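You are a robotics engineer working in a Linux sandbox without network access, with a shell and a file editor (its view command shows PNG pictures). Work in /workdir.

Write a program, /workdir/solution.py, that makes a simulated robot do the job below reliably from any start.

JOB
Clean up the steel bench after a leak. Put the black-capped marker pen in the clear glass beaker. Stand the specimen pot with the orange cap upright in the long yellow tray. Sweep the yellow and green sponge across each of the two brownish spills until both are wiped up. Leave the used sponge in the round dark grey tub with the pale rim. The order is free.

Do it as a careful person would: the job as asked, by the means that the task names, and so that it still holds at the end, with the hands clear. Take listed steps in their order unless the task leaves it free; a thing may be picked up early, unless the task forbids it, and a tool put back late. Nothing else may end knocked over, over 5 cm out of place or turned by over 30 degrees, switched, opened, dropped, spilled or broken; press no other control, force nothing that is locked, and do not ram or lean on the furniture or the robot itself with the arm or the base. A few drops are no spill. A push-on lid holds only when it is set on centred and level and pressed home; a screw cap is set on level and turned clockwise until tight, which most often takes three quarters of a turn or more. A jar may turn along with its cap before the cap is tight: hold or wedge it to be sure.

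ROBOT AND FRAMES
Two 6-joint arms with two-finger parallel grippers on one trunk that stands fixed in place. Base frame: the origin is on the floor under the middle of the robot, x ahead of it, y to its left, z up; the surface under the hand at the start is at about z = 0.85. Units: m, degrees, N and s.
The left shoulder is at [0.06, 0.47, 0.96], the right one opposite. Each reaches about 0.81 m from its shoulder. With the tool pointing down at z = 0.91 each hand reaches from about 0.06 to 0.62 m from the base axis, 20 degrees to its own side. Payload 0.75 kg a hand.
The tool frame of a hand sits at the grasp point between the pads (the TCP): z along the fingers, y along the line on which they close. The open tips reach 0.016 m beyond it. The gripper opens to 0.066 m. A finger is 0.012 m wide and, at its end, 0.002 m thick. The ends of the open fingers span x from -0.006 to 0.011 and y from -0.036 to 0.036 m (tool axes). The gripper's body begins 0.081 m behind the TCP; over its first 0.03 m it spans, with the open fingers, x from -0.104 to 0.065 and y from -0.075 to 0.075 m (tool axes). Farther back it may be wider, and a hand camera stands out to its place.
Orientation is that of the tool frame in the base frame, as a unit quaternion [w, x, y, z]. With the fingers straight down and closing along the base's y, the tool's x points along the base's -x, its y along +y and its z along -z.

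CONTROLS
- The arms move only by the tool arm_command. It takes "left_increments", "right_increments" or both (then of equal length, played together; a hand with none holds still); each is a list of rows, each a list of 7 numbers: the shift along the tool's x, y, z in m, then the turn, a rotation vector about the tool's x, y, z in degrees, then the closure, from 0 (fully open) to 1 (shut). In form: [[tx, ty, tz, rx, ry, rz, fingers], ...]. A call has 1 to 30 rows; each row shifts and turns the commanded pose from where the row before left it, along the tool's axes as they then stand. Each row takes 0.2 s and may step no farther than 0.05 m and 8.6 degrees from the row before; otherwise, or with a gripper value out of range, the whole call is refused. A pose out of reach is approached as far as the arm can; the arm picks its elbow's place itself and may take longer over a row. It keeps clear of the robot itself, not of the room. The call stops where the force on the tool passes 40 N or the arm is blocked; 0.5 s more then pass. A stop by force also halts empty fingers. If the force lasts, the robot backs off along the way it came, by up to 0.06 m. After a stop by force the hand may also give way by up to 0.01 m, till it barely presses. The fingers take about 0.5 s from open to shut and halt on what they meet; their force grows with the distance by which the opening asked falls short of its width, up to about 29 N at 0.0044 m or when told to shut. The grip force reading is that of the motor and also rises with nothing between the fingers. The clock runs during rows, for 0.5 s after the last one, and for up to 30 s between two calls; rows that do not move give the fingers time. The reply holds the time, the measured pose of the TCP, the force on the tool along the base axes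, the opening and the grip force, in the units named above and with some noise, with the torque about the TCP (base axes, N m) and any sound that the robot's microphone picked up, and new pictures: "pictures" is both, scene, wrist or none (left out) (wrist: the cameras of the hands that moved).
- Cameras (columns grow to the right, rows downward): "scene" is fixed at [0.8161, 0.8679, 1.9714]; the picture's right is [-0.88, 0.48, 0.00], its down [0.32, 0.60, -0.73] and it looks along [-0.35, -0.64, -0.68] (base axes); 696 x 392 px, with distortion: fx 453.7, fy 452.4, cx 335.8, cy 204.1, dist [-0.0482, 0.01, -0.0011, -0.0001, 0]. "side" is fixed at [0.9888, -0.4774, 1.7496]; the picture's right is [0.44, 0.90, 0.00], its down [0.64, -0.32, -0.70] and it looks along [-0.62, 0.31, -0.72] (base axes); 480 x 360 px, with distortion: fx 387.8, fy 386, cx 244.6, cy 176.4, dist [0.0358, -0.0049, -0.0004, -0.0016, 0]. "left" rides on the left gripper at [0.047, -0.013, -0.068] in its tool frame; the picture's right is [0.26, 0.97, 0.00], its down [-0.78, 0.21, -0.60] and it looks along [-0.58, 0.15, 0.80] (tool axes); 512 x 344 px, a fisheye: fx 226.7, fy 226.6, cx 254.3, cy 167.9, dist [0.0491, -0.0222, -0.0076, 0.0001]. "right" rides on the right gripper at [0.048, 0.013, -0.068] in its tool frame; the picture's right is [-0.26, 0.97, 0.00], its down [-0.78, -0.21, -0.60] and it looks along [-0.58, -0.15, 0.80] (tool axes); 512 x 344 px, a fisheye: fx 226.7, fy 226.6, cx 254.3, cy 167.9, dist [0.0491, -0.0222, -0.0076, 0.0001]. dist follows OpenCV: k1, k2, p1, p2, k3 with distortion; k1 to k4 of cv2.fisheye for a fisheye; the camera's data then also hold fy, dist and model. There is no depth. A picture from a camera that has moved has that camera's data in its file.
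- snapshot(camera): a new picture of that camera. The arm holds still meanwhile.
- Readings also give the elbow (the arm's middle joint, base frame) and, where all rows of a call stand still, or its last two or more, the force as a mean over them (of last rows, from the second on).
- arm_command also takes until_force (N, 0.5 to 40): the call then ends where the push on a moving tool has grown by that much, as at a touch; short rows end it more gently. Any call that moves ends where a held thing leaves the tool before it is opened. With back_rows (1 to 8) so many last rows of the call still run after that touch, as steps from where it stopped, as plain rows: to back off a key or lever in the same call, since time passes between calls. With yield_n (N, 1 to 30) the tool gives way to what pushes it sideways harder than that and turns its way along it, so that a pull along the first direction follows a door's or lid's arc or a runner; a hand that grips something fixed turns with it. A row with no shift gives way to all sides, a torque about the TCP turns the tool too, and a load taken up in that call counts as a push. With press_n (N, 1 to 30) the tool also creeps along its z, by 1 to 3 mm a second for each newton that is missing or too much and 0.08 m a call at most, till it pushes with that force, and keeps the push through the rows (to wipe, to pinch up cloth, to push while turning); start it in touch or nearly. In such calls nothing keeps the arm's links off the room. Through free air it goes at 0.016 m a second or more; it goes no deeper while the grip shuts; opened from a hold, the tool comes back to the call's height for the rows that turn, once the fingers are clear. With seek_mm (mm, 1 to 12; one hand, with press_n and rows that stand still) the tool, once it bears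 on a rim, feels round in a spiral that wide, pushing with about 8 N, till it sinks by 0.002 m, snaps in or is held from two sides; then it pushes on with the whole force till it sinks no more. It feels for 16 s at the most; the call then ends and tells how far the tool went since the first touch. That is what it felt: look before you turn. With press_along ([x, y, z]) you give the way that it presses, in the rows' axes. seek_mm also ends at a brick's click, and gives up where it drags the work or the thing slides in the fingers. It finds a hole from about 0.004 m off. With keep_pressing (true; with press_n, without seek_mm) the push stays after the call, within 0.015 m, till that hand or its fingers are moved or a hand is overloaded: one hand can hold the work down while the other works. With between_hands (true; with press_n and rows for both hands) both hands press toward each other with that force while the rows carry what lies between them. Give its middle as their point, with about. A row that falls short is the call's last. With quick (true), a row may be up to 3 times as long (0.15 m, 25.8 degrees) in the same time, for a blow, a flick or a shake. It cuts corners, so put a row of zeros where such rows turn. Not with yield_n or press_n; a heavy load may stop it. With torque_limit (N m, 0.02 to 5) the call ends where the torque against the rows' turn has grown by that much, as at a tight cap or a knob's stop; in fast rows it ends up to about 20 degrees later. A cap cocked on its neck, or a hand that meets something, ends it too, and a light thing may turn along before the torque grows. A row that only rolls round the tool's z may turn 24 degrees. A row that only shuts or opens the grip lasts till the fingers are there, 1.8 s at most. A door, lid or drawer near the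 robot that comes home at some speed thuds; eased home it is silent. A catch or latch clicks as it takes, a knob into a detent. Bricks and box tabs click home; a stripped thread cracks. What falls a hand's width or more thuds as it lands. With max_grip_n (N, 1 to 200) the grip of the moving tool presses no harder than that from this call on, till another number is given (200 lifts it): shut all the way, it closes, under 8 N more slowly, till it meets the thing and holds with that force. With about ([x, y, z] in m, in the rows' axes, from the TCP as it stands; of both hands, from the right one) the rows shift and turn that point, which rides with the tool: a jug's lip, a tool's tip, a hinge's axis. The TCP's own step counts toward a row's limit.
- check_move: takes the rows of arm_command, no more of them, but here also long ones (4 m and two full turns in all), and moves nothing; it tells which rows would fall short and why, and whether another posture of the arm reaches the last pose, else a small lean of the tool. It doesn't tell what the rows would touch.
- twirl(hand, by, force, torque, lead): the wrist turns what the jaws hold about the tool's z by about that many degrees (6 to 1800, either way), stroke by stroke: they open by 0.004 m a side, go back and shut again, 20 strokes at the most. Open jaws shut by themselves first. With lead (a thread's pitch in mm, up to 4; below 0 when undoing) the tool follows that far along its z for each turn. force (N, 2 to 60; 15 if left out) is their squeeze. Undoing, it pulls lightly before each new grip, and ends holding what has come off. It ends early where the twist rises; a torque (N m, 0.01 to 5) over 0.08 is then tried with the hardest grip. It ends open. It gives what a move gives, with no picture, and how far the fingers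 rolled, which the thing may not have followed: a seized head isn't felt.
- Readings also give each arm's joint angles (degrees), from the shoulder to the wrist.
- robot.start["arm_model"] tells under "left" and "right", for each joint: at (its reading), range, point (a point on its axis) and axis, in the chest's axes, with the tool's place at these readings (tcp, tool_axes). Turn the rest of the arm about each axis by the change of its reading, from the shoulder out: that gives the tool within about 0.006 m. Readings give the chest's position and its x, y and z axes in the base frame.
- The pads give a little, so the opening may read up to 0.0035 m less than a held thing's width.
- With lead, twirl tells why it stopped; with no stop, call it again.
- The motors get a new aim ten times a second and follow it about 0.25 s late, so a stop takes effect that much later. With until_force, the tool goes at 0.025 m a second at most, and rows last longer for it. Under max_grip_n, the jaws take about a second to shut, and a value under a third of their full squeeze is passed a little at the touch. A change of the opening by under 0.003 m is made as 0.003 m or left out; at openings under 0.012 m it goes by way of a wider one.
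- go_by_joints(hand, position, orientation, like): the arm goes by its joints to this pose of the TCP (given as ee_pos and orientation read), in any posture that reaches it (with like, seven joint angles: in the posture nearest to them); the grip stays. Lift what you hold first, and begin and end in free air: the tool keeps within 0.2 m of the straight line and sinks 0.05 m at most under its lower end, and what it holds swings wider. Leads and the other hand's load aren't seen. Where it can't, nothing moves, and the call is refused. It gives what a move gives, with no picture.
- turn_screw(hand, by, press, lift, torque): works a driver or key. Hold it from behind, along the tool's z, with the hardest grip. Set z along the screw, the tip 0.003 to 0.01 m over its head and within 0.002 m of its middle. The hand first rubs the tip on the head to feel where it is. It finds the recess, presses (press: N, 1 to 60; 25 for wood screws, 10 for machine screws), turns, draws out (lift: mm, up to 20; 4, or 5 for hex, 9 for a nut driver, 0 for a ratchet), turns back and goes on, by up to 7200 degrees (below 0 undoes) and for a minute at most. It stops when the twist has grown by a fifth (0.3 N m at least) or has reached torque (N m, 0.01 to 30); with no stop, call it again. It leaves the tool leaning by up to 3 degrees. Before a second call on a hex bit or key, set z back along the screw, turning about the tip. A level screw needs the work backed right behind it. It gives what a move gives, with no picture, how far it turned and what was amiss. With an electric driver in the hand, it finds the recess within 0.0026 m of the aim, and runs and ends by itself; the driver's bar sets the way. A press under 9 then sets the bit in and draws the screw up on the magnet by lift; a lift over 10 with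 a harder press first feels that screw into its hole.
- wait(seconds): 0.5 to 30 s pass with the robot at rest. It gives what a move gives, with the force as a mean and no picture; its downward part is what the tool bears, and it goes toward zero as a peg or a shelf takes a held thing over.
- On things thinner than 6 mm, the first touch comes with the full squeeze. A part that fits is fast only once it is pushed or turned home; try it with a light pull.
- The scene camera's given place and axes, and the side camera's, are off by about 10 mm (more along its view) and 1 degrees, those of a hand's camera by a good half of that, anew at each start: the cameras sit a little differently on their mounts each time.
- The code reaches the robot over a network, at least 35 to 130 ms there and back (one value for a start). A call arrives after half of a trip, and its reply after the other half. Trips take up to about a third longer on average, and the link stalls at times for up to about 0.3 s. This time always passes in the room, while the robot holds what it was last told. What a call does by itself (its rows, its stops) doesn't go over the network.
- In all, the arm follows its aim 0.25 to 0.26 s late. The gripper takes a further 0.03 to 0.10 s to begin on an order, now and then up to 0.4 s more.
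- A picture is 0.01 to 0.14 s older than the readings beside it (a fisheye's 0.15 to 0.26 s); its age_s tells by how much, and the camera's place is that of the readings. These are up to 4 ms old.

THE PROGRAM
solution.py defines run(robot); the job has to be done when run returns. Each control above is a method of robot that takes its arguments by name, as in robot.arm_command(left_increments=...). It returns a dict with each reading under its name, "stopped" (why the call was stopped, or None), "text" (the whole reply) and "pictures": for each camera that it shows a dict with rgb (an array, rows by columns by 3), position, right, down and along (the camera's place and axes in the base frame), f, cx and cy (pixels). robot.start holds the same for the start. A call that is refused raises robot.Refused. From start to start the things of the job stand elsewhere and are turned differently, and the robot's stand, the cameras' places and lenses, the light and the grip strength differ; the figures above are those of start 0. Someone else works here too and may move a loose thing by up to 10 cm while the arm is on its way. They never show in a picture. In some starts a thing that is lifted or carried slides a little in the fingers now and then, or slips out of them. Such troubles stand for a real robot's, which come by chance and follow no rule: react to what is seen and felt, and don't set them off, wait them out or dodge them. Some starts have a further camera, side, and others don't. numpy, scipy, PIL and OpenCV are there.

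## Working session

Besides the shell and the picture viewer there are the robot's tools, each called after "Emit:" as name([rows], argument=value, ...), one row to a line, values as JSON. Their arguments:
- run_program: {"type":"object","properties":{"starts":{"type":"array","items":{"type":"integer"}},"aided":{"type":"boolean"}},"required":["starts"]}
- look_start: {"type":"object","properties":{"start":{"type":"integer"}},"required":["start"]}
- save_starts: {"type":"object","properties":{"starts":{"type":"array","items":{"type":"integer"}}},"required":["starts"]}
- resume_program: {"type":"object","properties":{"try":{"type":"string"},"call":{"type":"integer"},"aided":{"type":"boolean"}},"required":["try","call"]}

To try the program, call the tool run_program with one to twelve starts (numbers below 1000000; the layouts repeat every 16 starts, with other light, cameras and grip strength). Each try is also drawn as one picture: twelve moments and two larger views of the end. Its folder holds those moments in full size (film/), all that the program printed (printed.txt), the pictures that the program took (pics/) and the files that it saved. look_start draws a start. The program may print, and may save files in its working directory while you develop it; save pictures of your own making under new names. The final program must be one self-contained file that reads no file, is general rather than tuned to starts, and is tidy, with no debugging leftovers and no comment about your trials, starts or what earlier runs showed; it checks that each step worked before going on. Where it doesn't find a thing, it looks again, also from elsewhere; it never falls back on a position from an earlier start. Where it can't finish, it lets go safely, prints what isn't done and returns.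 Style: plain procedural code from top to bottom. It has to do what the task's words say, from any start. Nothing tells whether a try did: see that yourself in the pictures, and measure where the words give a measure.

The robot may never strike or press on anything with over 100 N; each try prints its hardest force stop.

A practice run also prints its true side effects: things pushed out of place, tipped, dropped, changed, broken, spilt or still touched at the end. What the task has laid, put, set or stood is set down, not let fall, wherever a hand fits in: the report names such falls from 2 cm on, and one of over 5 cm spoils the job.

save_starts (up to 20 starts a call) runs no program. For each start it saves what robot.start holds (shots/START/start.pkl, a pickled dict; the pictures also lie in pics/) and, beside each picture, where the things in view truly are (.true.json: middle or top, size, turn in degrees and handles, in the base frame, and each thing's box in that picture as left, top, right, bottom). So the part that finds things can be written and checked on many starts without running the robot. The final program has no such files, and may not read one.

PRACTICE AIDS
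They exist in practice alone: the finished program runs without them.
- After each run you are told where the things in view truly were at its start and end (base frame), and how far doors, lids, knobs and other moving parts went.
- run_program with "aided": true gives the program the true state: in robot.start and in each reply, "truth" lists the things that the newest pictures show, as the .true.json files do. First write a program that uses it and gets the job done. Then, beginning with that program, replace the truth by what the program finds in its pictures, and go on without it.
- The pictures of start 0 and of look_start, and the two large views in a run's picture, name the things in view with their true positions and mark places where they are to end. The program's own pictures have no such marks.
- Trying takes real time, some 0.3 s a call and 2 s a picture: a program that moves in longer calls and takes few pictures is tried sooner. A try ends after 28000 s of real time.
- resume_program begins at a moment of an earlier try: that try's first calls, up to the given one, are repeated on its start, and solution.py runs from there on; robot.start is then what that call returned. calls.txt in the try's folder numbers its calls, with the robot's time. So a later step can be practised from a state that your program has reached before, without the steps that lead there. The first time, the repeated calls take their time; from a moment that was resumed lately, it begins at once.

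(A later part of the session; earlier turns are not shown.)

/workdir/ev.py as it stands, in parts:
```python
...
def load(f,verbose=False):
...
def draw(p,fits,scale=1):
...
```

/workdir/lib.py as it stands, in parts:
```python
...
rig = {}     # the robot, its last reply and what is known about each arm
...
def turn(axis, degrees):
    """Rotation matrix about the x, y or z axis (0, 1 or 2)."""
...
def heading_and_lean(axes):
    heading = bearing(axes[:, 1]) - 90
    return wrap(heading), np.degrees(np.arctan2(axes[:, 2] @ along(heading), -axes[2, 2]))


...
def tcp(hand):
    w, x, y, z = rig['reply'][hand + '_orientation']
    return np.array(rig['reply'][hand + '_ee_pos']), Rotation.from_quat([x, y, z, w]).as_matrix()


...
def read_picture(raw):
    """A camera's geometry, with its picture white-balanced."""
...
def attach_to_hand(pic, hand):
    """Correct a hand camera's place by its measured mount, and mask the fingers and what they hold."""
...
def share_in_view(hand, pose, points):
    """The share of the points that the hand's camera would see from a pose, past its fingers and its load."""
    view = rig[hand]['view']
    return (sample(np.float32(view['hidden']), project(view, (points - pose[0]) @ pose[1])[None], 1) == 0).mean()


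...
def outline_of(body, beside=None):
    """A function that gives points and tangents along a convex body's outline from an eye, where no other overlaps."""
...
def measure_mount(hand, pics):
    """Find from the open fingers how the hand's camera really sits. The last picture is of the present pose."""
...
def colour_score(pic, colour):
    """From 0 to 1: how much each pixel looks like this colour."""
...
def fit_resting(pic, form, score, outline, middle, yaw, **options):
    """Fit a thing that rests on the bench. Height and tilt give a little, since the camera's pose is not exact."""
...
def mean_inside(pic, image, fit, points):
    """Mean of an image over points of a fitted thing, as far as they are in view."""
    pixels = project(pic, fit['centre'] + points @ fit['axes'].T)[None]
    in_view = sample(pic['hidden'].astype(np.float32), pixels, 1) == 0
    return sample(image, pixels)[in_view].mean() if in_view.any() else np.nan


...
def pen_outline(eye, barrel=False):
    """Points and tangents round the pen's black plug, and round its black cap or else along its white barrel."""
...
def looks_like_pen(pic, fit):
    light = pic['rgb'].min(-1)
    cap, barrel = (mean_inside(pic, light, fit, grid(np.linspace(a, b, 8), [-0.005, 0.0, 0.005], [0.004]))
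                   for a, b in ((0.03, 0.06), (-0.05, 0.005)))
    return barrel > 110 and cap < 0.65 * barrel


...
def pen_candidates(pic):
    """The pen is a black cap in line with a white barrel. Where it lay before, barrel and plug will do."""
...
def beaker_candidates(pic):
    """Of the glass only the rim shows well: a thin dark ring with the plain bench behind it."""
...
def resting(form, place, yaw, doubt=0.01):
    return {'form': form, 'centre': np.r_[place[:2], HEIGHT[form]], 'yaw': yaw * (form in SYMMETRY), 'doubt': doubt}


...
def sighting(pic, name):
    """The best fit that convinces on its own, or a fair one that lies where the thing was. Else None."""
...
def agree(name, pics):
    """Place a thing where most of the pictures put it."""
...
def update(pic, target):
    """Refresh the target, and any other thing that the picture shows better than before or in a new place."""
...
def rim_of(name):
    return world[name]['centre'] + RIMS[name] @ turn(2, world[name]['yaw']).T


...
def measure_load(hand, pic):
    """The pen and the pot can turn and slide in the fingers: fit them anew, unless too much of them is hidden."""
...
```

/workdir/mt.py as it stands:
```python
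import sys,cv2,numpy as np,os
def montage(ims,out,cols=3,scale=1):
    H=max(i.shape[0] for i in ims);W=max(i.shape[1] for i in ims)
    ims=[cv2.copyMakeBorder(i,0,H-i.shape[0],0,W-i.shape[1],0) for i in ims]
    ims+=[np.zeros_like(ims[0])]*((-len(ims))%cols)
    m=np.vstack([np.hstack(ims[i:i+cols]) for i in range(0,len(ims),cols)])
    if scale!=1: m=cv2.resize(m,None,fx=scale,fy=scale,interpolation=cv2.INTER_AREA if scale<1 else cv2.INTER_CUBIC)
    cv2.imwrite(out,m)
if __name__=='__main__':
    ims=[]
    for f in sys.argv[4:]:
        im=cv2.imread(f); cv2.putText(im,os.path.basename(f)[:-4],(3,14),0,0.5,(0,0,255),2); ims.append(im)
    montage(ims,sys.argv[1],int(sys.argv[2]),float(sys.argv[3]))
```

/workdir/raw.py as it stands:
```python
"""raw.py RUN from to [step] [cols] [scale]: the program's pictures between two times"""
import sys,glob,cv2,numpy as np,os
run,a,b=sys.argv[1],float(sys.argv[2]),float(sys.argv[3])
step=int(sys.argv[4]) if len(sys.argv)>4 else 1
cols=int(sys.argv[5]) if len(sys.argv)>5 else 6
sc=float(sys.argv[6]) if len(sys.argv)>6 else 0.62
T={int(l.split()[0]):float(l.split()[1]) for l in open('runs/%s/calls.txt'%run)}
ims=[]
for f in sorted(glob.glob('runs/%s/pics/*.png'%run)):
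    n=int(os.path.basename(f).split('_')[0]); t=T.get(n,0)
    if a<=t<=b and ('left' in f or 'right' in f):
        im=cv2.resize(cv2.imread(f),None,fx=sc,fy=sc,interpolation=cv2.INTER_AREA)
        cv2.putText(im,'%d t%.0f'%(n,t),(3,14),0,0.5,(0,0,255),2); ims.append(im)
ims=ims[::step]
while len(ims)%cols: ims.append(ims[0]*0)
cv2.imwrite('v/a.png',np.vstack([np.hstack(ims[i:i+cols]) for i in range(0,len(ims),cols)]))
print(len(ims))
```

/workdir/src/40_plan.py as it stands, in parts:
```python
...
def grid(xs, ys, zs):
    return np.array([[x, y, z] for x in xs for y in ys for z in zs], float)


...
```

View /workdir/v/a.png

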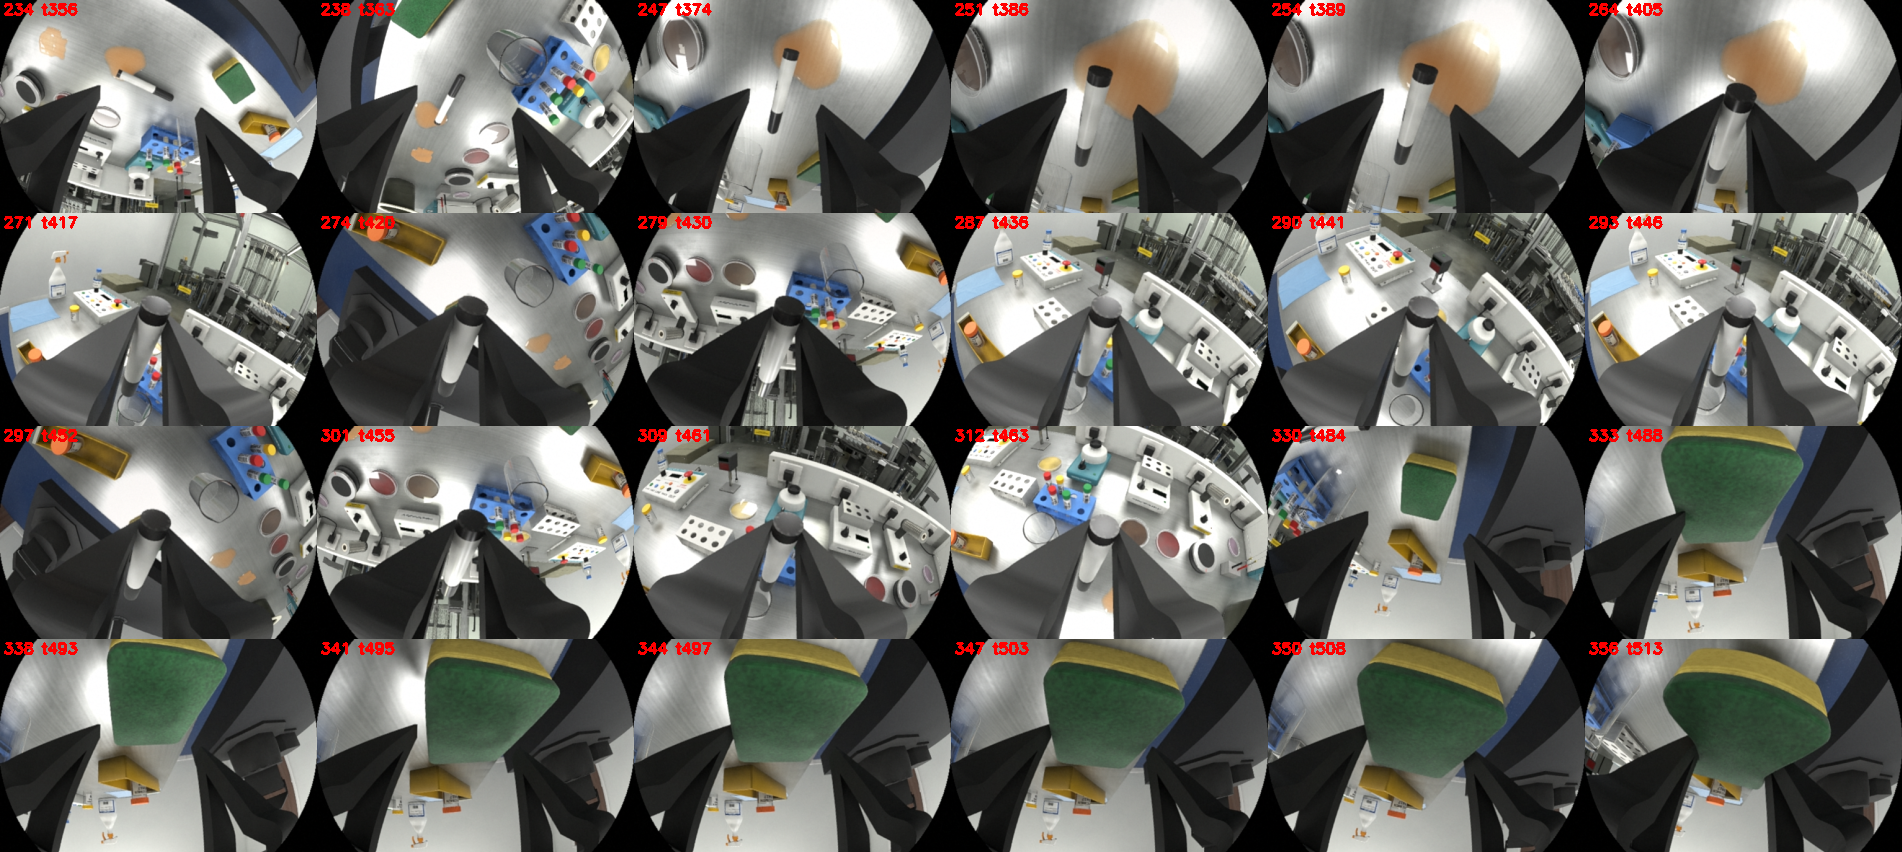

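```bash
cd /workdir && python3 raw.py 038_start76 415 465 1 4 1.0; cp v/a.png v/b.png; python3 raw.py 038_start76 715 1012 1 8 0.48; cat runs/038_start76/pics/290_left.json
```

```text
12
40
{"position": [0.4685, 0.3304, 1.2323], "right": [0.7598, -0.6046, 0.2388], "down": [-0.4839, -0.7713, -0.4135], "along": [0.4342, 0.1986, -0.8787], "f": 226.7, "cx": 254.3, "cy": 167.9, "fy": 226.6, "dist": [0.0491, -0.0222, -0.0076, 0.0001], "model": "fisheye", "age_s": 0.192}
```

View /workdir/v/b.png

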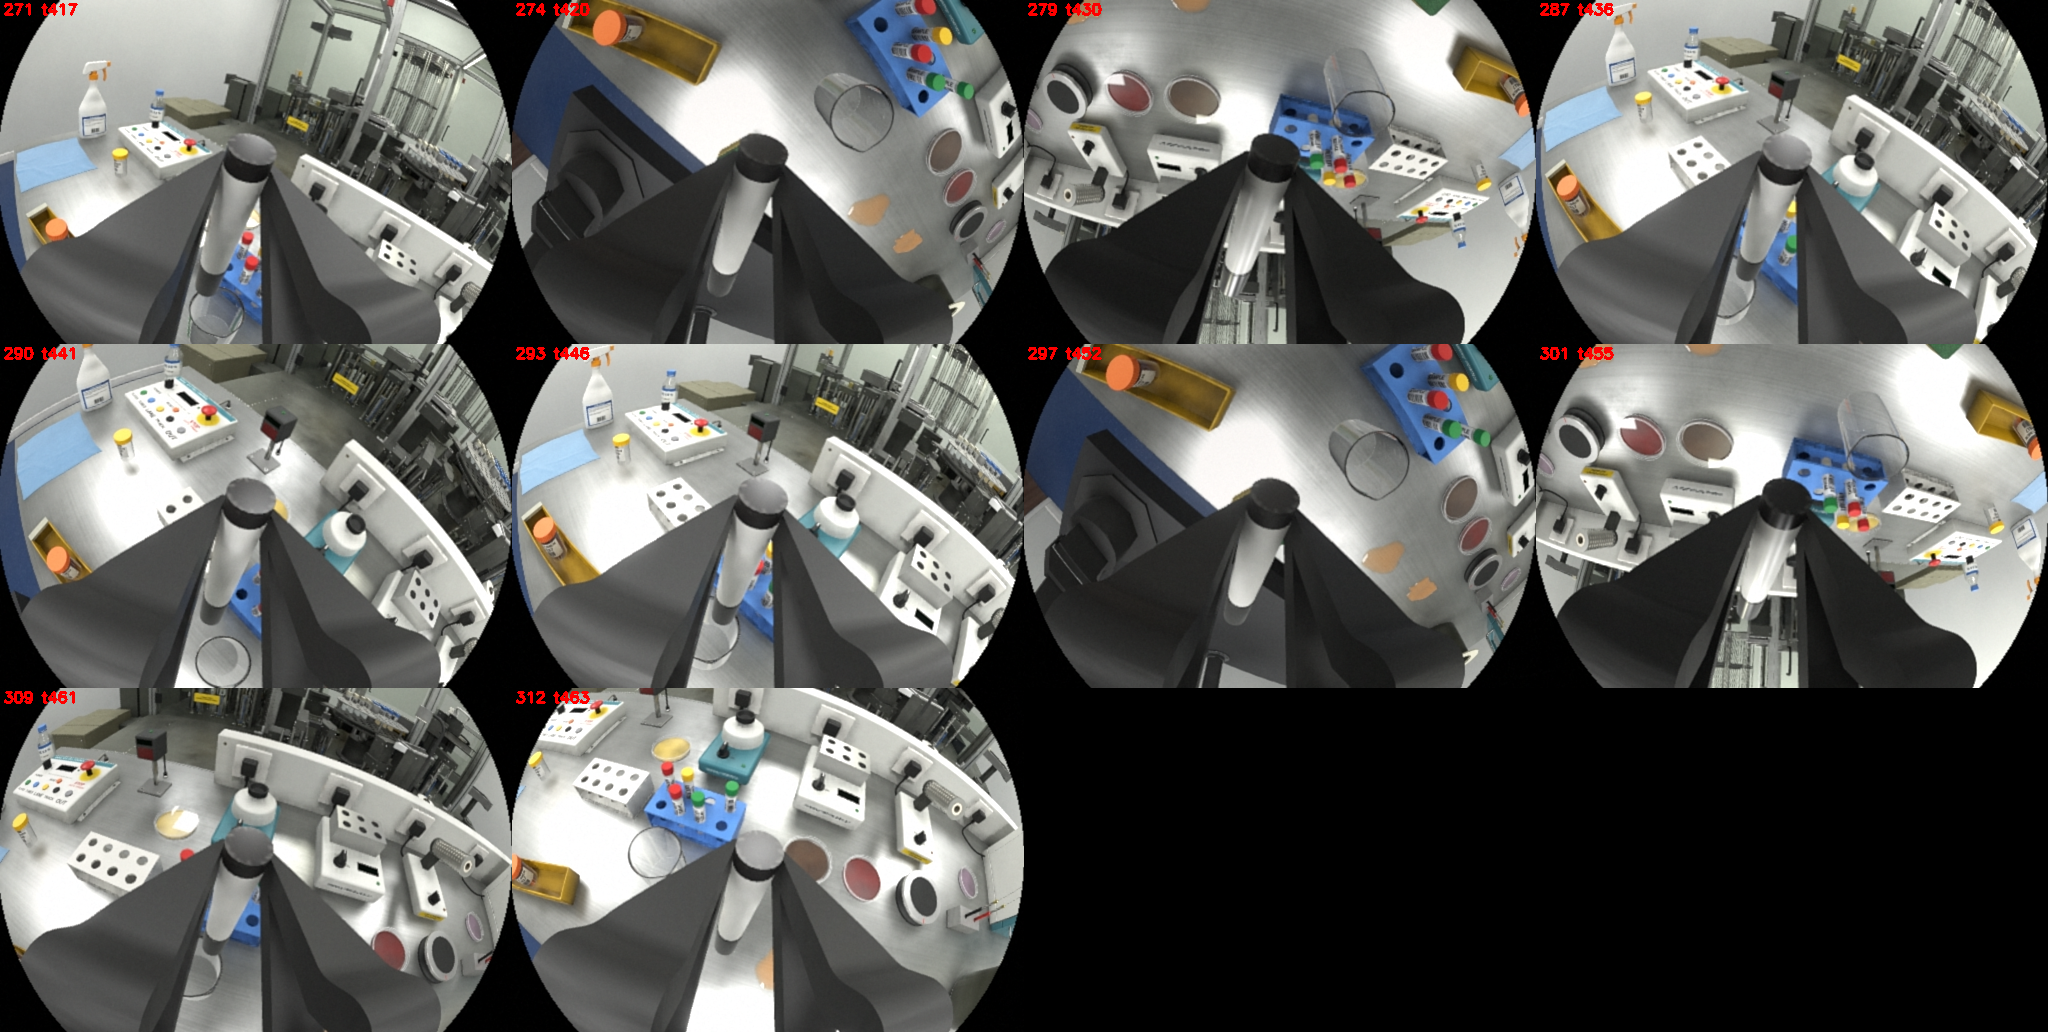

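View /workdir/v/a.png

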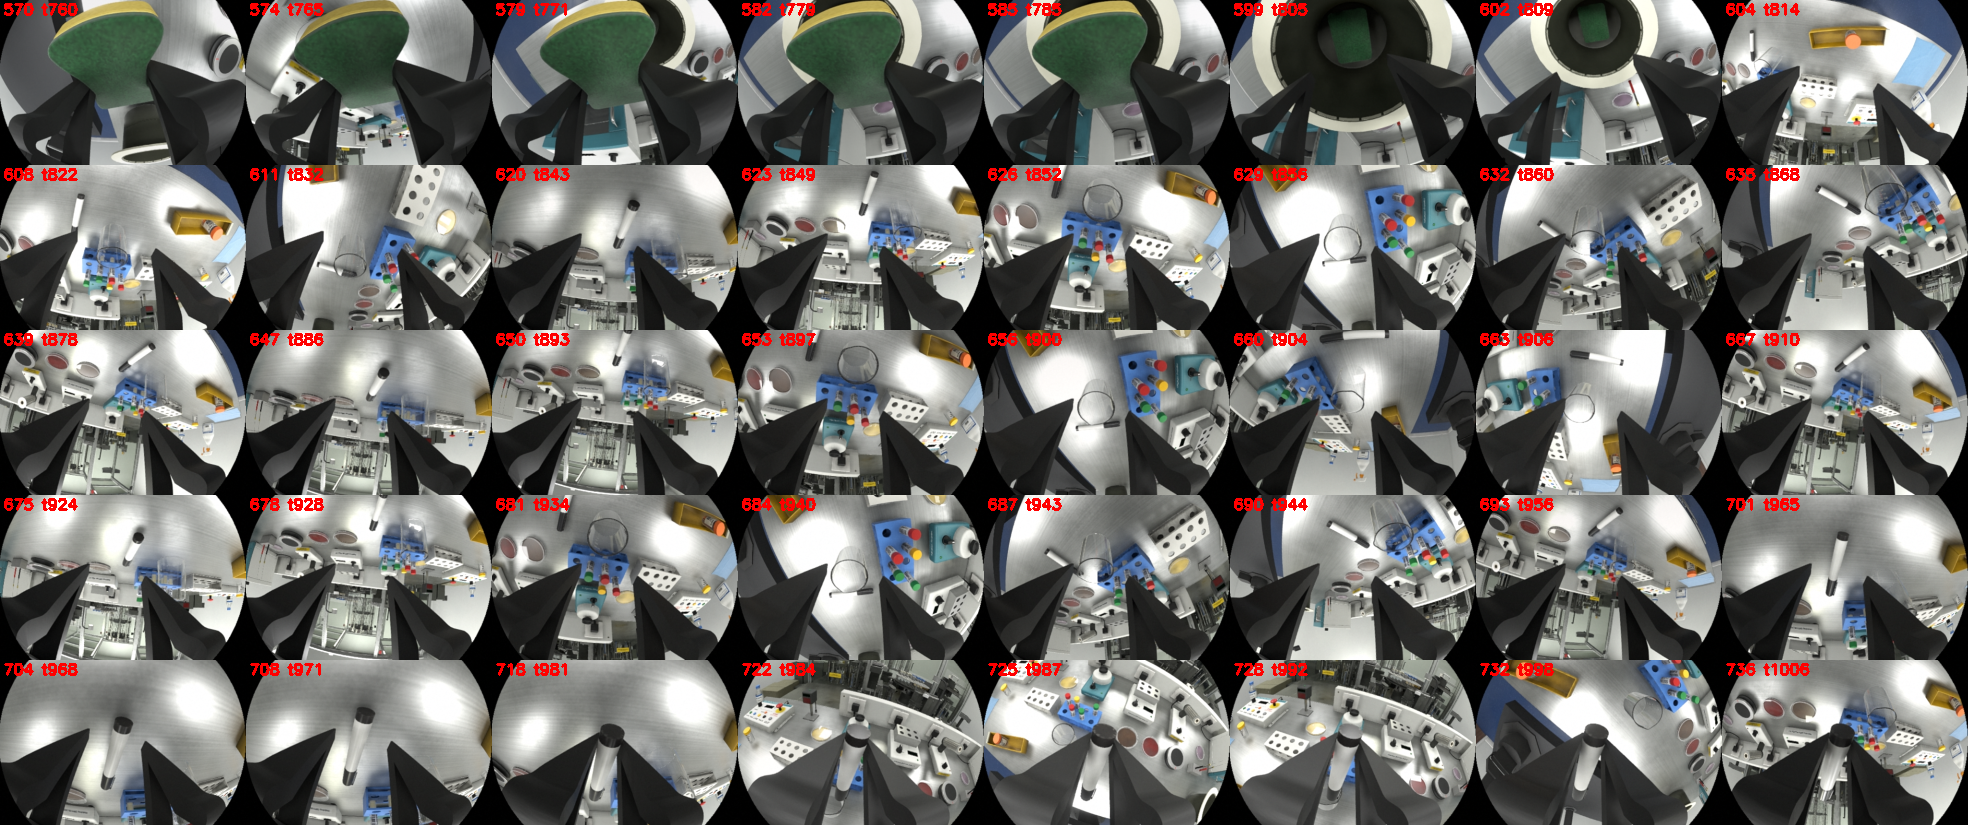

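```bash
cd /workdir && tail -3 runs/038_start76/calls.txt; cat t27.py; cat gen.py; cat ed.py; cat t31.py | head -60; ls t*.py
```

```text
738 1009.1 s snapshot
739 1011.5 s arm_command
740 1012.3 s arm_command
import os; os.environ['OMP_NUM_THREADS']='1'
import numpy as np,lib as S,gen,sys,time,multiprocessing as mp
def plan(hand,name,use):
    use=S.remembered(use); W=S.world
    d=S.rated(hand,S.possible_grasps(hand,name,W[name]),use); c=d[0][0] if d else np.inf
    r=S.best_relay(hand,name,use,c-6) if c>8 else None
    if r: return r[1][0][0],'relay %s %.1f sk %s'%(r[0][0],r[1][0][0],r[1][0][1].get('skew'))
    return c,'direct %.1f'%c
def job(s):
    t0=time.time()
    rng=np.random.default_rng(s); W=gen.layout(rng)
    for h in S.HANDS: S.rig[h]={'held':None}
    out={}
    out['pot']=plan('left','pot',lambda h,held:min(o[0] for o in S.tray_options(h,held)))
    W['pot']=S.resting('pot',W['tray']['centre'],0)
    wipe_first=S.apart(W['sponge'],W['beaker'])<0.18
    W['sponge']['away']=wipe_first
    out['pen']=plan('left','pen',lambda h,held:min(o[0] for o in S.beaker_options(h,held)))
    W['sponge']['away']=False
    if not wipe_first: W['pen'].update(away=True,lost=True)
    for h in S.HANDS:
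        mine=[sp for sp in W['spills'] if S.nearest_hand(sp['points'].mean(0))==h]
        if mine:
            out['sponge']=plan(h,'sponge',lambda h,held:sum(S.strokes(h,held,sp['left'][::3])[1] for sp in mine)); break
    W['sponge']['away']=True
    c=min(o[0] for o in S.tub_options('right')); out['tub']=(c,'%.1f'%c)
    return s,out,time.time()-t0
if __name__=='__main__':
    with mp.Pool(2) as P:
        R=P.map(job,range(int(sys.argv[1]),int(sys.argv[2])),1)
    for s,o,t in R:
        if max(v[0] for v in o.values())>12: print(s,{k:v[1] for k,v in o.items() if v[0]>12})
    print('time',np.mean([r[2] for r in R]),max(r[2] for r in R))
    for k in R[0][1]: print(k,'relay share',np.mean([o[k][1].startswith('relay') for _,o,_ in R]),'inf',np.mean([o[k][0]==np.inf for _,o,_ in R]))
    print('skewed',np.mean([o['pen'][1].startswith('relay') and not o['pen'][1].endswith('sk 0') for _,o,_ in R]))
import numpy as np, lib as S
SZ={'tub':(0.108,(0,0)),'tray':(0,(0.12,0.028)),'beaker':(0.037,(0,0)),'pot':(0.021,(0,0)),'pen':(0.009,(0.06,0)),'sponge':(0,(0.048,0.033))}
def outline(n,t):
    r,h=SZ[n]
    pts=S.grid(np.linspace(-h[0],h[0],9),np.linspace(-h[1],h[1],3),[0])@S.turn(2,t['yaw']).T+t['centre']
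    return pts,r
def gap(n,t,W,skip=()):
    pts,r=outline(n,t); g=1
    for m in SZ:
        if m!=n and m in W and m not in skip:
            g=min(g,S.footprint_gap(pts,S.block(W[m]['centre'],0,SZ[m][0],SZ[m][1],W[m]['yaw'])).min()-r)
    g=min(g,S.footprint_gap(pts,S.block(W['rack']['centre'],0,0,(0.037,0.074))).min()-r)
    return g
def layout(rng,margin=0.015):
    W=S.world; W.clear(); U=rng.uniform
    p=np.array([rng.choice([0.255,0.255,0.305,0.355,0.405]),rng.choice([-0.13,-0.08,-0.08,-0.03,0.02])])
    W['pot']=S.resting('pot',p,0); W['rack']=S.resting('rack',p+[0.28,0.3],90)
    W['tub']=S.resting('tub',p+[U(0.05,0.09),U(-0.46,-0.28)],0)
    for n,x,y in (('tray',(-0.01,0.075),(0.42,0.57)),('sponge',(-0.015,0.075),(0.13,0.31)),('beaker',(0.115,0.19),(0.3,0.51)),('pen',(0.085,0.19),(0.16,0.28))):
        for _ in range(200):
            t=S.resting(n,p+[U(*x),U(*y)],U(-180,180))
            if gap(n,t,W)>margin and outline(n,t)[0][:,0].min()>p[0]-0.055: break
        else: return layout(rng,margin)
        W[n]=t
    a=np.linspace(0,6.28,60); disc=np.vstack([np.c_[r*np.cos(a),r*np.sin(a)] for r in (0.01,0.025,0.04)])
    W['spills']=[{'points':p+c+disc,'left':p+c+disc} for c in ([0.095,0.08],[0.12,-0.085])]
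    W['front']=min(W[n]['centre'][0] for n in S.THINGS)+0.02
    return W
def nudge(rng,name,margin=0.008):
    W=S.world
    for _ in range(200):
        t=dict(W[name]); t['centre']=t['centre']+rng.uniform(0.04,0.1)*S.along(rng.uniform(0,360))
        if gap(name,t,W)>margin and W['rack']['centre'][0]-0.33<t['centre'][0]<W['rack']['centre'][0]-0.04: W[name]=t; return
def noise(rng,s):
    for n in S.THINGS:
        S.world[n]['centre']=S.world[n]['centre']+np.r_[rng.normal(0,s,2),0]
        S.world[n]['yaw']+=rng.normal(0,300*s)
def sub(f,a,b):
    f=f if '/' in f or f.endswith('.py') else [x for x in __import__('glob').glob('src/%s*'%f)][0]
    s=open(f).read(); assert s.count(a)==1,(f,a,s.count(a)); open(f,'w').write(s.replace(a,b))
def func(f,name,new):
    """replace a whole top-level function"""
    import re,glob
    f=glob.glob('src/%s*'%f)[0]; s=open(f).read()
    m=re.search(r'^def %s\(.*?(?=^\n\n\S|\Z)'%name,s,re.S|re.M); assert m,name
    open(f,'w').write(s[:m.start()]+new.strip('\n')+'\n'+s[m.end():])
import os; os.environ['OMP_NUM_THREADS']='1'
import numpy as np,lib as S,glob,re,sys,time,multiprocessing as mp
from pv import get,rec
def job(d):
    run=os.path.basename(d); out={'pot':[],'pen':[]}; rng=np.random.default_rng(1)
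    for i,r in enumerate(rec(run)):
        h=r['camera']
        if h in S.HANDS and r['arms'][h]['held'] and r['arms'][h]['held']['name'] in out:
            p=get(run,i); held=S.rig[h]['held']; old=dict(held)
            S.measure_load(h,p); new=dict(held)
            if len(sys.argv)>1:
                piv=np.array([0.002,0,0.01]); R=S.turn(1,rng.uniform(-20,20))
                held.update(centre=piv+R@(new['centre']+rng.uniform(-0.012,0.012)*new['axes'][:,0]+rng.uniform(-0.003,0.002)*np.array([0,0,1])-piv),axes=R@new['axes'])
                old=new; S.measure_load(h,p); new=held
            out[held['name']].append('%s%3.0f'%(np.round(1000*(new['centre']-old['centre']))[::2].astype(int),S.wrap(S.lean_for(new['axes'][:,2])-S.lean_for(old['axes'][:,2]))))
    return run[2:]+' pen '+' '.join(out['pen'][:6])
if __name__=='__main__':
    with mp.Pool(2) as P:
        for o in P.imap(job,sorted(glob.glob('runs/027_*')+glob.glob('runs/028_*')+glob.glob('runs/030_*'))): print(re.sub(' +',' ',o))
t1.py
t10.py
t11.py
t12.py
t13.py
t14.py
t15.py
t16.py
t17.py
t18.py
t19.py
t2.py
t20.py
t21.py
t22.py
t23.py
t24.py
t25.py
t26.py
t27.py
t28.py
t29.py
t3.py
t30.py
t31.py
t31p.py
t32.py
t33.py
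t34.py
t35.py
t4.py
t5.py
t6.py
t7.py
t8.py
t8b.py
t9.py
top.py
truepose.py
```

Emit:
save_starts(starts=[76,78,79])

```text
shots/76: start.pkl, pics/000_scene.true.json, pics/000_right.true.json, pics/000_left.true.json, pics/000_side.true.json
shots/78: start.pkl, pics/000_scene.true.json, pics/000_right.true.json, pics/000_left.true.json, pics/000_side.true.json
shots/79: start.pkl, pics/000_scene.true.json, pics/000_right.true.json, pics/000_left.true.json, pics/000_side.true.json
```

```bash
cd /workdir && cat > raw.py <<'P'
"""raw.py RUN from to [step] [cols] [scale]: the program's pictures between two times"""
import sys,glob,cv2,numpy as np,os,json,pickle
def files(run):
    T=[float(l.split()[1]) for l in open('runs/%s/calls.txt'%run) if 'snapshot' in l]
    F=sorted((int(os.path.basename(f).split('_')[0]),f) for f in glob.glob('runs/%s/pics/*.png'%run))
    F=[f for f in F if f[0]]
    assert len(F)==len(T),(len(F),len(T))
    return [(n,f,t) for (n,f),t in zip(F,T)]
if __name__=='__main__':
    run,a,b=sys.argv[1],float(sys.argv[2]),float(sys.argv[3])
    step=int(sys.argv[4]) if len(sys.argv)>4 else 1
    cols=int(sys.argv[5]) if len(sys.argv)>5 else 6
    sc=float(sys.argv[6]) if len(sys.argv)>6 else 0.62
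    ims=[]
    for n,f,t in files(run):
        if a<=t<=b and ('left' in f or 'right' in f):
            im=cv2.resize(cv2.imread(f),None,fx=sc,fy=sc,interpolation=cv2.INTER_AREA)
            cv2.putText(im,'%d t%.0f'%(n,t),(3,14),0,0.5,(0,0,255),2); ims.append(im)
    ims=ims[::step]
    while len(ims)%cols: ims.append(ims[0]*0)
    cv2.imwrite('v/a.png',np.vstack([np.hstack(ims[i:i+cols]) for i in range(0,len(ims),cols)]))
P
cat > rp.py <<'P'
"""rebuild pictures of a plain run, with the tool pose taken from the camera's"""
import raw,json,pickle,cv2,numpy as np,lib as S
from scipy.spatial.transform import Rotation
np.set_printoptions(linewidth=200,suppress=True,precision=3)
class R:
    def __init__(s,run):
        s.run=run; s.F={n:f for n,f,t in raw.files(run)}
        s.start=pickle.load(open('shots/%s/start.pkl'%run.split('start')[1].split('_')[0],'rb')); s.nom={}
        S.rig.update(reply=s.start,handled=set(),shunned=[])
        for h in S.HANDS:
            S.rig['reply']=s.start
            S.rig[h]={'held':None,'mount':(np.zeros(3),np.eye(3))}
            p=S.read_picture(s.start['pictures'][h]); pl,ax=S.tcp(h); s.nom[h]=((p['at']-pl)@ax,ax.T@p['axes'])
            ns=[n for n,f in s.F.items() if h in f][:2]
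            pics=[p]+[s.plain(n,0.066) for n in ns]
            S.measure_mount(h,pics)
    def plain(s,n,width):
        f=s.F[n]; r=json.load(open(f[:-3]+'json')); r['rgb']=cv2.imread(f)[...,::-1]; p=S.read_picture(r)
        h=f.split('_')[-1][:-4]; p['cam']=h; p['tag']=str(n)
        if h in S.HANDS:
            ax=p['axes']@s.nom[h][1].T; pl=p['at']-ax@s.nom[h][0]; x,y,z,w=Rotation.from_matrix(ax).as_quat()
            S.rig['reply']=dict(S.rig['reply'],**{h+'_ee_pos':pl,h+'_orientation':[w,x,y,z],h+'_gripper_width':width})
        return p
    def get(s,n,width=0.066):
        p=s.plain(n,width)
        return S.attach_to_hand(p,p['cam']) if p['cam'] in S.HANDS else p
P
cat > t40.py <<'P'
import rp,lib as S,numpy as np
from mt import montage
from ev import draw
r=rp.R('038_start76'); print(S.rig['left']['mount'][0])
W=S.world; W.clear(); W['rack']=S.resting('rack',np.array([0.585,0.27]),90); W['beaker']=S.resting('beaker',np.array([0.475,0.27]),0)
pics=[r.get(n) for n in (635,639)]; S.agree('pen',pics); print(W['pen']); pen=dict(W['pen'])
ims=[]
for n in (620,647,675,701):
    W['pen']=dict(pen); p=r.get(n,0.046); print(n,S.tcp('left')[0],np.round(S.heading_and_lean(S.tcp('left')[1])))
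    dark=S.colour_score(p,'dark')
    fs=[S.fit_resting(p,'pen',dark,o,pen['centre'],pen['yaw'],reaches=(14,9,6,3,2),contrast=0.18) for o in (S.pen_outline,lambda e:S.pen_outline(e,True))]
    for f in fs:
        light=p['rgb'].min(-1)
        print('  ',f['centre'],'%.0f sup %.2f view %.2f'%(f['yaw'],f['support'],f['in_view']),S.looks_like_pen(p,f),[S.mean_inside(p,light,f,S.grid(np.linspace(a,b,8),[-0.005,0,0.005],[0.004])) for a,b in ((0.03,0.06),(-0.05,0.005))])
    print('   cands',[(f['centre'],round(f['support'],2)) for f in S.pen_candidates(p)], S.sighting(p,'pen') is not None)
    ims.append(draw(p,[('pen',dict(centre=pen['centre'],axes=S.turn(2,pen['yaw']),support=0)),('pen',fs[0])],1.5))
montage(ims,'v/a.png',2,1)
P
python3 t40.py
```

```text
[0.009 0.003 0.009]
{'form': 'pen', 'centre': array([0.428, 0.162, 0.859]), 'yaw': np.float64(-4.181340013513471), 'doubt': np.float64(0.018852584419972417)}
620 [0.349 0.156 0.954] [-6. 20.]
   [0.43  0.181 0.843] -3 sup 0.93 view 1.00 True [np.float32(68.72588), np.float32(201.89153)]
   [0.417 0.163 0.867] -15 sup 0.31 view 1.00 False [np.float32(219.1606), np.float32(192.79266)]
   cands [(array([0.385, 0.205, 0.845]), np.float64(0.22)), (array([0.371, 0.404, 0.862]), np.float64(0.51)), (array([0.43 , 0.181, 0.843]), np.float64(0.93))] True
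647 [0.319 0.175 0.938] [-3. 37.]
   [0.435 0.148 0.856] -0 sup 0.13 view 1.00 True [np.float32(122.129524), np.float32(210.5476)]
   [0.448 0.168 0.872] -6 sup 0.24 view 1.00 True [np.float32(102.835915), np.float32(178.55968)]
   cands [(array([0.398, 0.197, 0.845]), np.float64(0.45)), (array([0.367, 0.427, 0.851]), np.float64(0.44)), (array([0.435, 0.148, 0.856]), np.float64(0.13)), (array([0.448, 0.168, 0.872]), np.float64(0.24))] False
675 [0.317 0.175 0.94 ] [-6. 37.]
   [0.433 0.15  0.857] -1 sup 0.15 view 1.00 True [np.float32(141.08226), np.float32(236.45534)]
   [0.455 0.169 0.87 ] -7 sup 0.18 view 1.00 True [np.float32(117.723175), np.float32(207.55122)]
   cands [(array([0.317, 0.207, 0.841]), np.float64(0.43)), (array([0.433, 0.15 , 0.857]), np.float64(0.15)), (array([0.455, 0.169, 0.87 ]), np.float64(0.18))] False
701 [0.382 0.171 0.958] [-5. -0.]
   [0.432 0.169 0.854] -3 sup 0.93 view 1.00 True [np.float32(66.9521), np.float32(203.10518)]
   [0.431 0.169 0.855] -4 sup 0.80 view 1.00 True [np.float32(65.18302), np.float32(202.78969)]
   cands [(array([0.432, 0.169, 0.854]), np.float64(0.97)), (array([0.522, 0.203, 0.848]), np.float64(0.35)), (array([0.525, 0.164, 0.861]), np.float64(0.4)), (array([0.432, 0.169, 0.854]), np.float64(0.93))] True
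```

View /workdir/v/a.png

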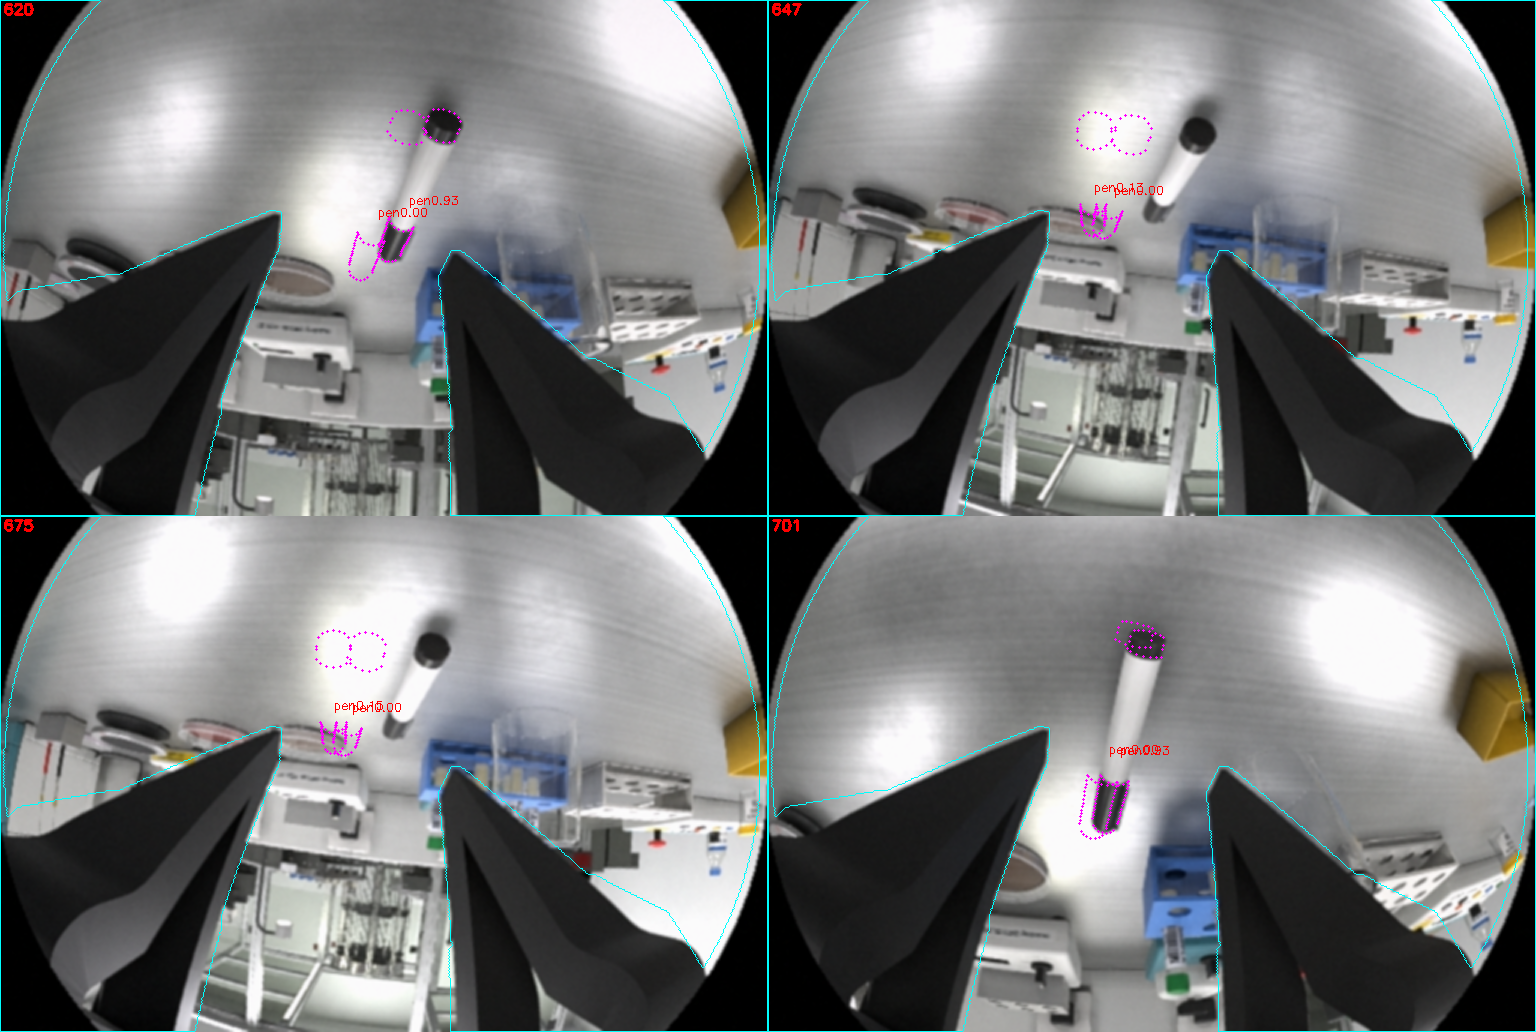

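```bash
cd /workdir && cat > t41.py <<'P'
import rp,lib as S,numpy as np
from mt import montage
from ev import draw
r=rp.R('038_start76')
W=S.world; W.clear(); W['rack']=S.resting('rack',np.array([0.585,0.27]),90)
S.rig['left']['held']={'name':'pen','form':'pen','centre':np.array([-0.045,0,0.03]),'axes':S.turn(1,180+25)}
p=r.get(264,0.016); S.measure_load('left',p); print(S.rig['left']['held'])
ims=[]
for ns in ((274,279),(297,301)):
    S.agree('beaker',[r.get(n,0.016) for n in ns]); print(W['beaker'])
b=dict(W['beaker'])
for n in (271,287,290,293,309,312,722,725,728):
    W['beaker']=dict(b); p=r.get(n,0.016); print(n,S.tcp('left')[0],np.round(S.heading_and_lean(S.tcp('left')[1])),'share %.2f'%S.share_in_view('left',S.tcp('left'),S.rim_of('beaker')))
    line=S.colour_score(p,'line')
    f=S.fit_resting(p,'beaker',line,S.outline_of(S.BEAKER_RIM),b['centre'],0,reaches=(7,4,2),line=True)
    print('  ',f['centre'],'sup %.2f view %.2f'%(f['support'],f['in_view']),'cands',[(f['centre'],round(float(f['support']),2),round(float(f['in_view']),2)) for f in S.beaker_candidates(p) if f['support']>0.4])
    s=S.sighting(p,'beaker'); print('   ->',s and s['centre'])
    ims.append(draw(p,[('beaker',dict(centre=b['centre'],axes=np.eye(3),support=0))],1.3))
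montage(ims,'v/a.png',3,1)
P
python3 t41.py
```

```text
{'name': 'pen', 'form': 'pen', 'centre': array([-0.049, -0.002,  0.011]), 'axes': array([[-0.997, -0.024, -0.079],
       [-0.025,  1.   ,  0.004],
       [ 0.079,  0.005, -0.997]])}
{'form': 'beaker', 'centre': array([0.469, 0.261, 0.945]), 'yaw': np.float64(0.0), 'doubt': np.float64(0.014428860460302978)}
{'form': 'beaker', 'centre': array([0.469, 0.262, 0.945]), 'yaw': np.float64(0.0), 'doubt': np.float64(0.01423091654210834)}
271 [0.416 0.27  1.154] [-136.  -93.] share 0.65
   [0.462 0.268 0.943] sup 0.29 view 0.61 cands []
   -> None
287 [0.478 0.264 1.106] [-136.  -78.] share 0.45
   [0.466 0.242 0.946] sup 0.28 view 0.50 cands []
   -> None
290 [0.505 0.348 1.159] [-135.  -63.] share 0.85
   [0.466 0.264 0.935] sup 1.00 view 0.75 cands [(array([0.465, 0.265, 0.938]), 1.0, 0.75), (array([0.466, 0.264, 0.935]), 1.0, 0.75)]
   -> [0.465 0.265 0.938]
293 [0.473 0.27  1.097] [-135.  -78.] share 0.53
   [0.469 0.262 0.945] sup 0.00 view 0.59 cands []
   -> None
309 [0.481 0.265 1.107] [-165.  -71.] share 0.45
   [0.476 0.264 0.947] sup 0.15 view 0.41 cands []
   -> None
312 [0.422 0.166 1.107] [-166.  -56.] share 0.85
   [0.475 0.264 0.949] sup 0.29 view 0.97 cands []
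   -> None
722 [0.479 0.269 1.111] [-165.  -77.] share 0.53
   [0.469 0.281 0.948] sup 0.46 view 0.35 cands [(array([0.469, 0.281, 0.948]), 0.46, 0.35)]
   -> None
725 [0.422 0.17  1.162] [-165.  -47.] share 1.00
   [0.477 0.267 0.951] sup 0.25 view 1.00 cands [(array([0.449, 0.267, 0.933]), 1.0, 0.76)]
   -> [0.449 0.267 0.933]
728 [0.457 0.276 1.099] [-165.  -76.] share 0.50
   [0.475 0.286 0.946] sup 0.35 view 0.21 cands []
   -> None
```

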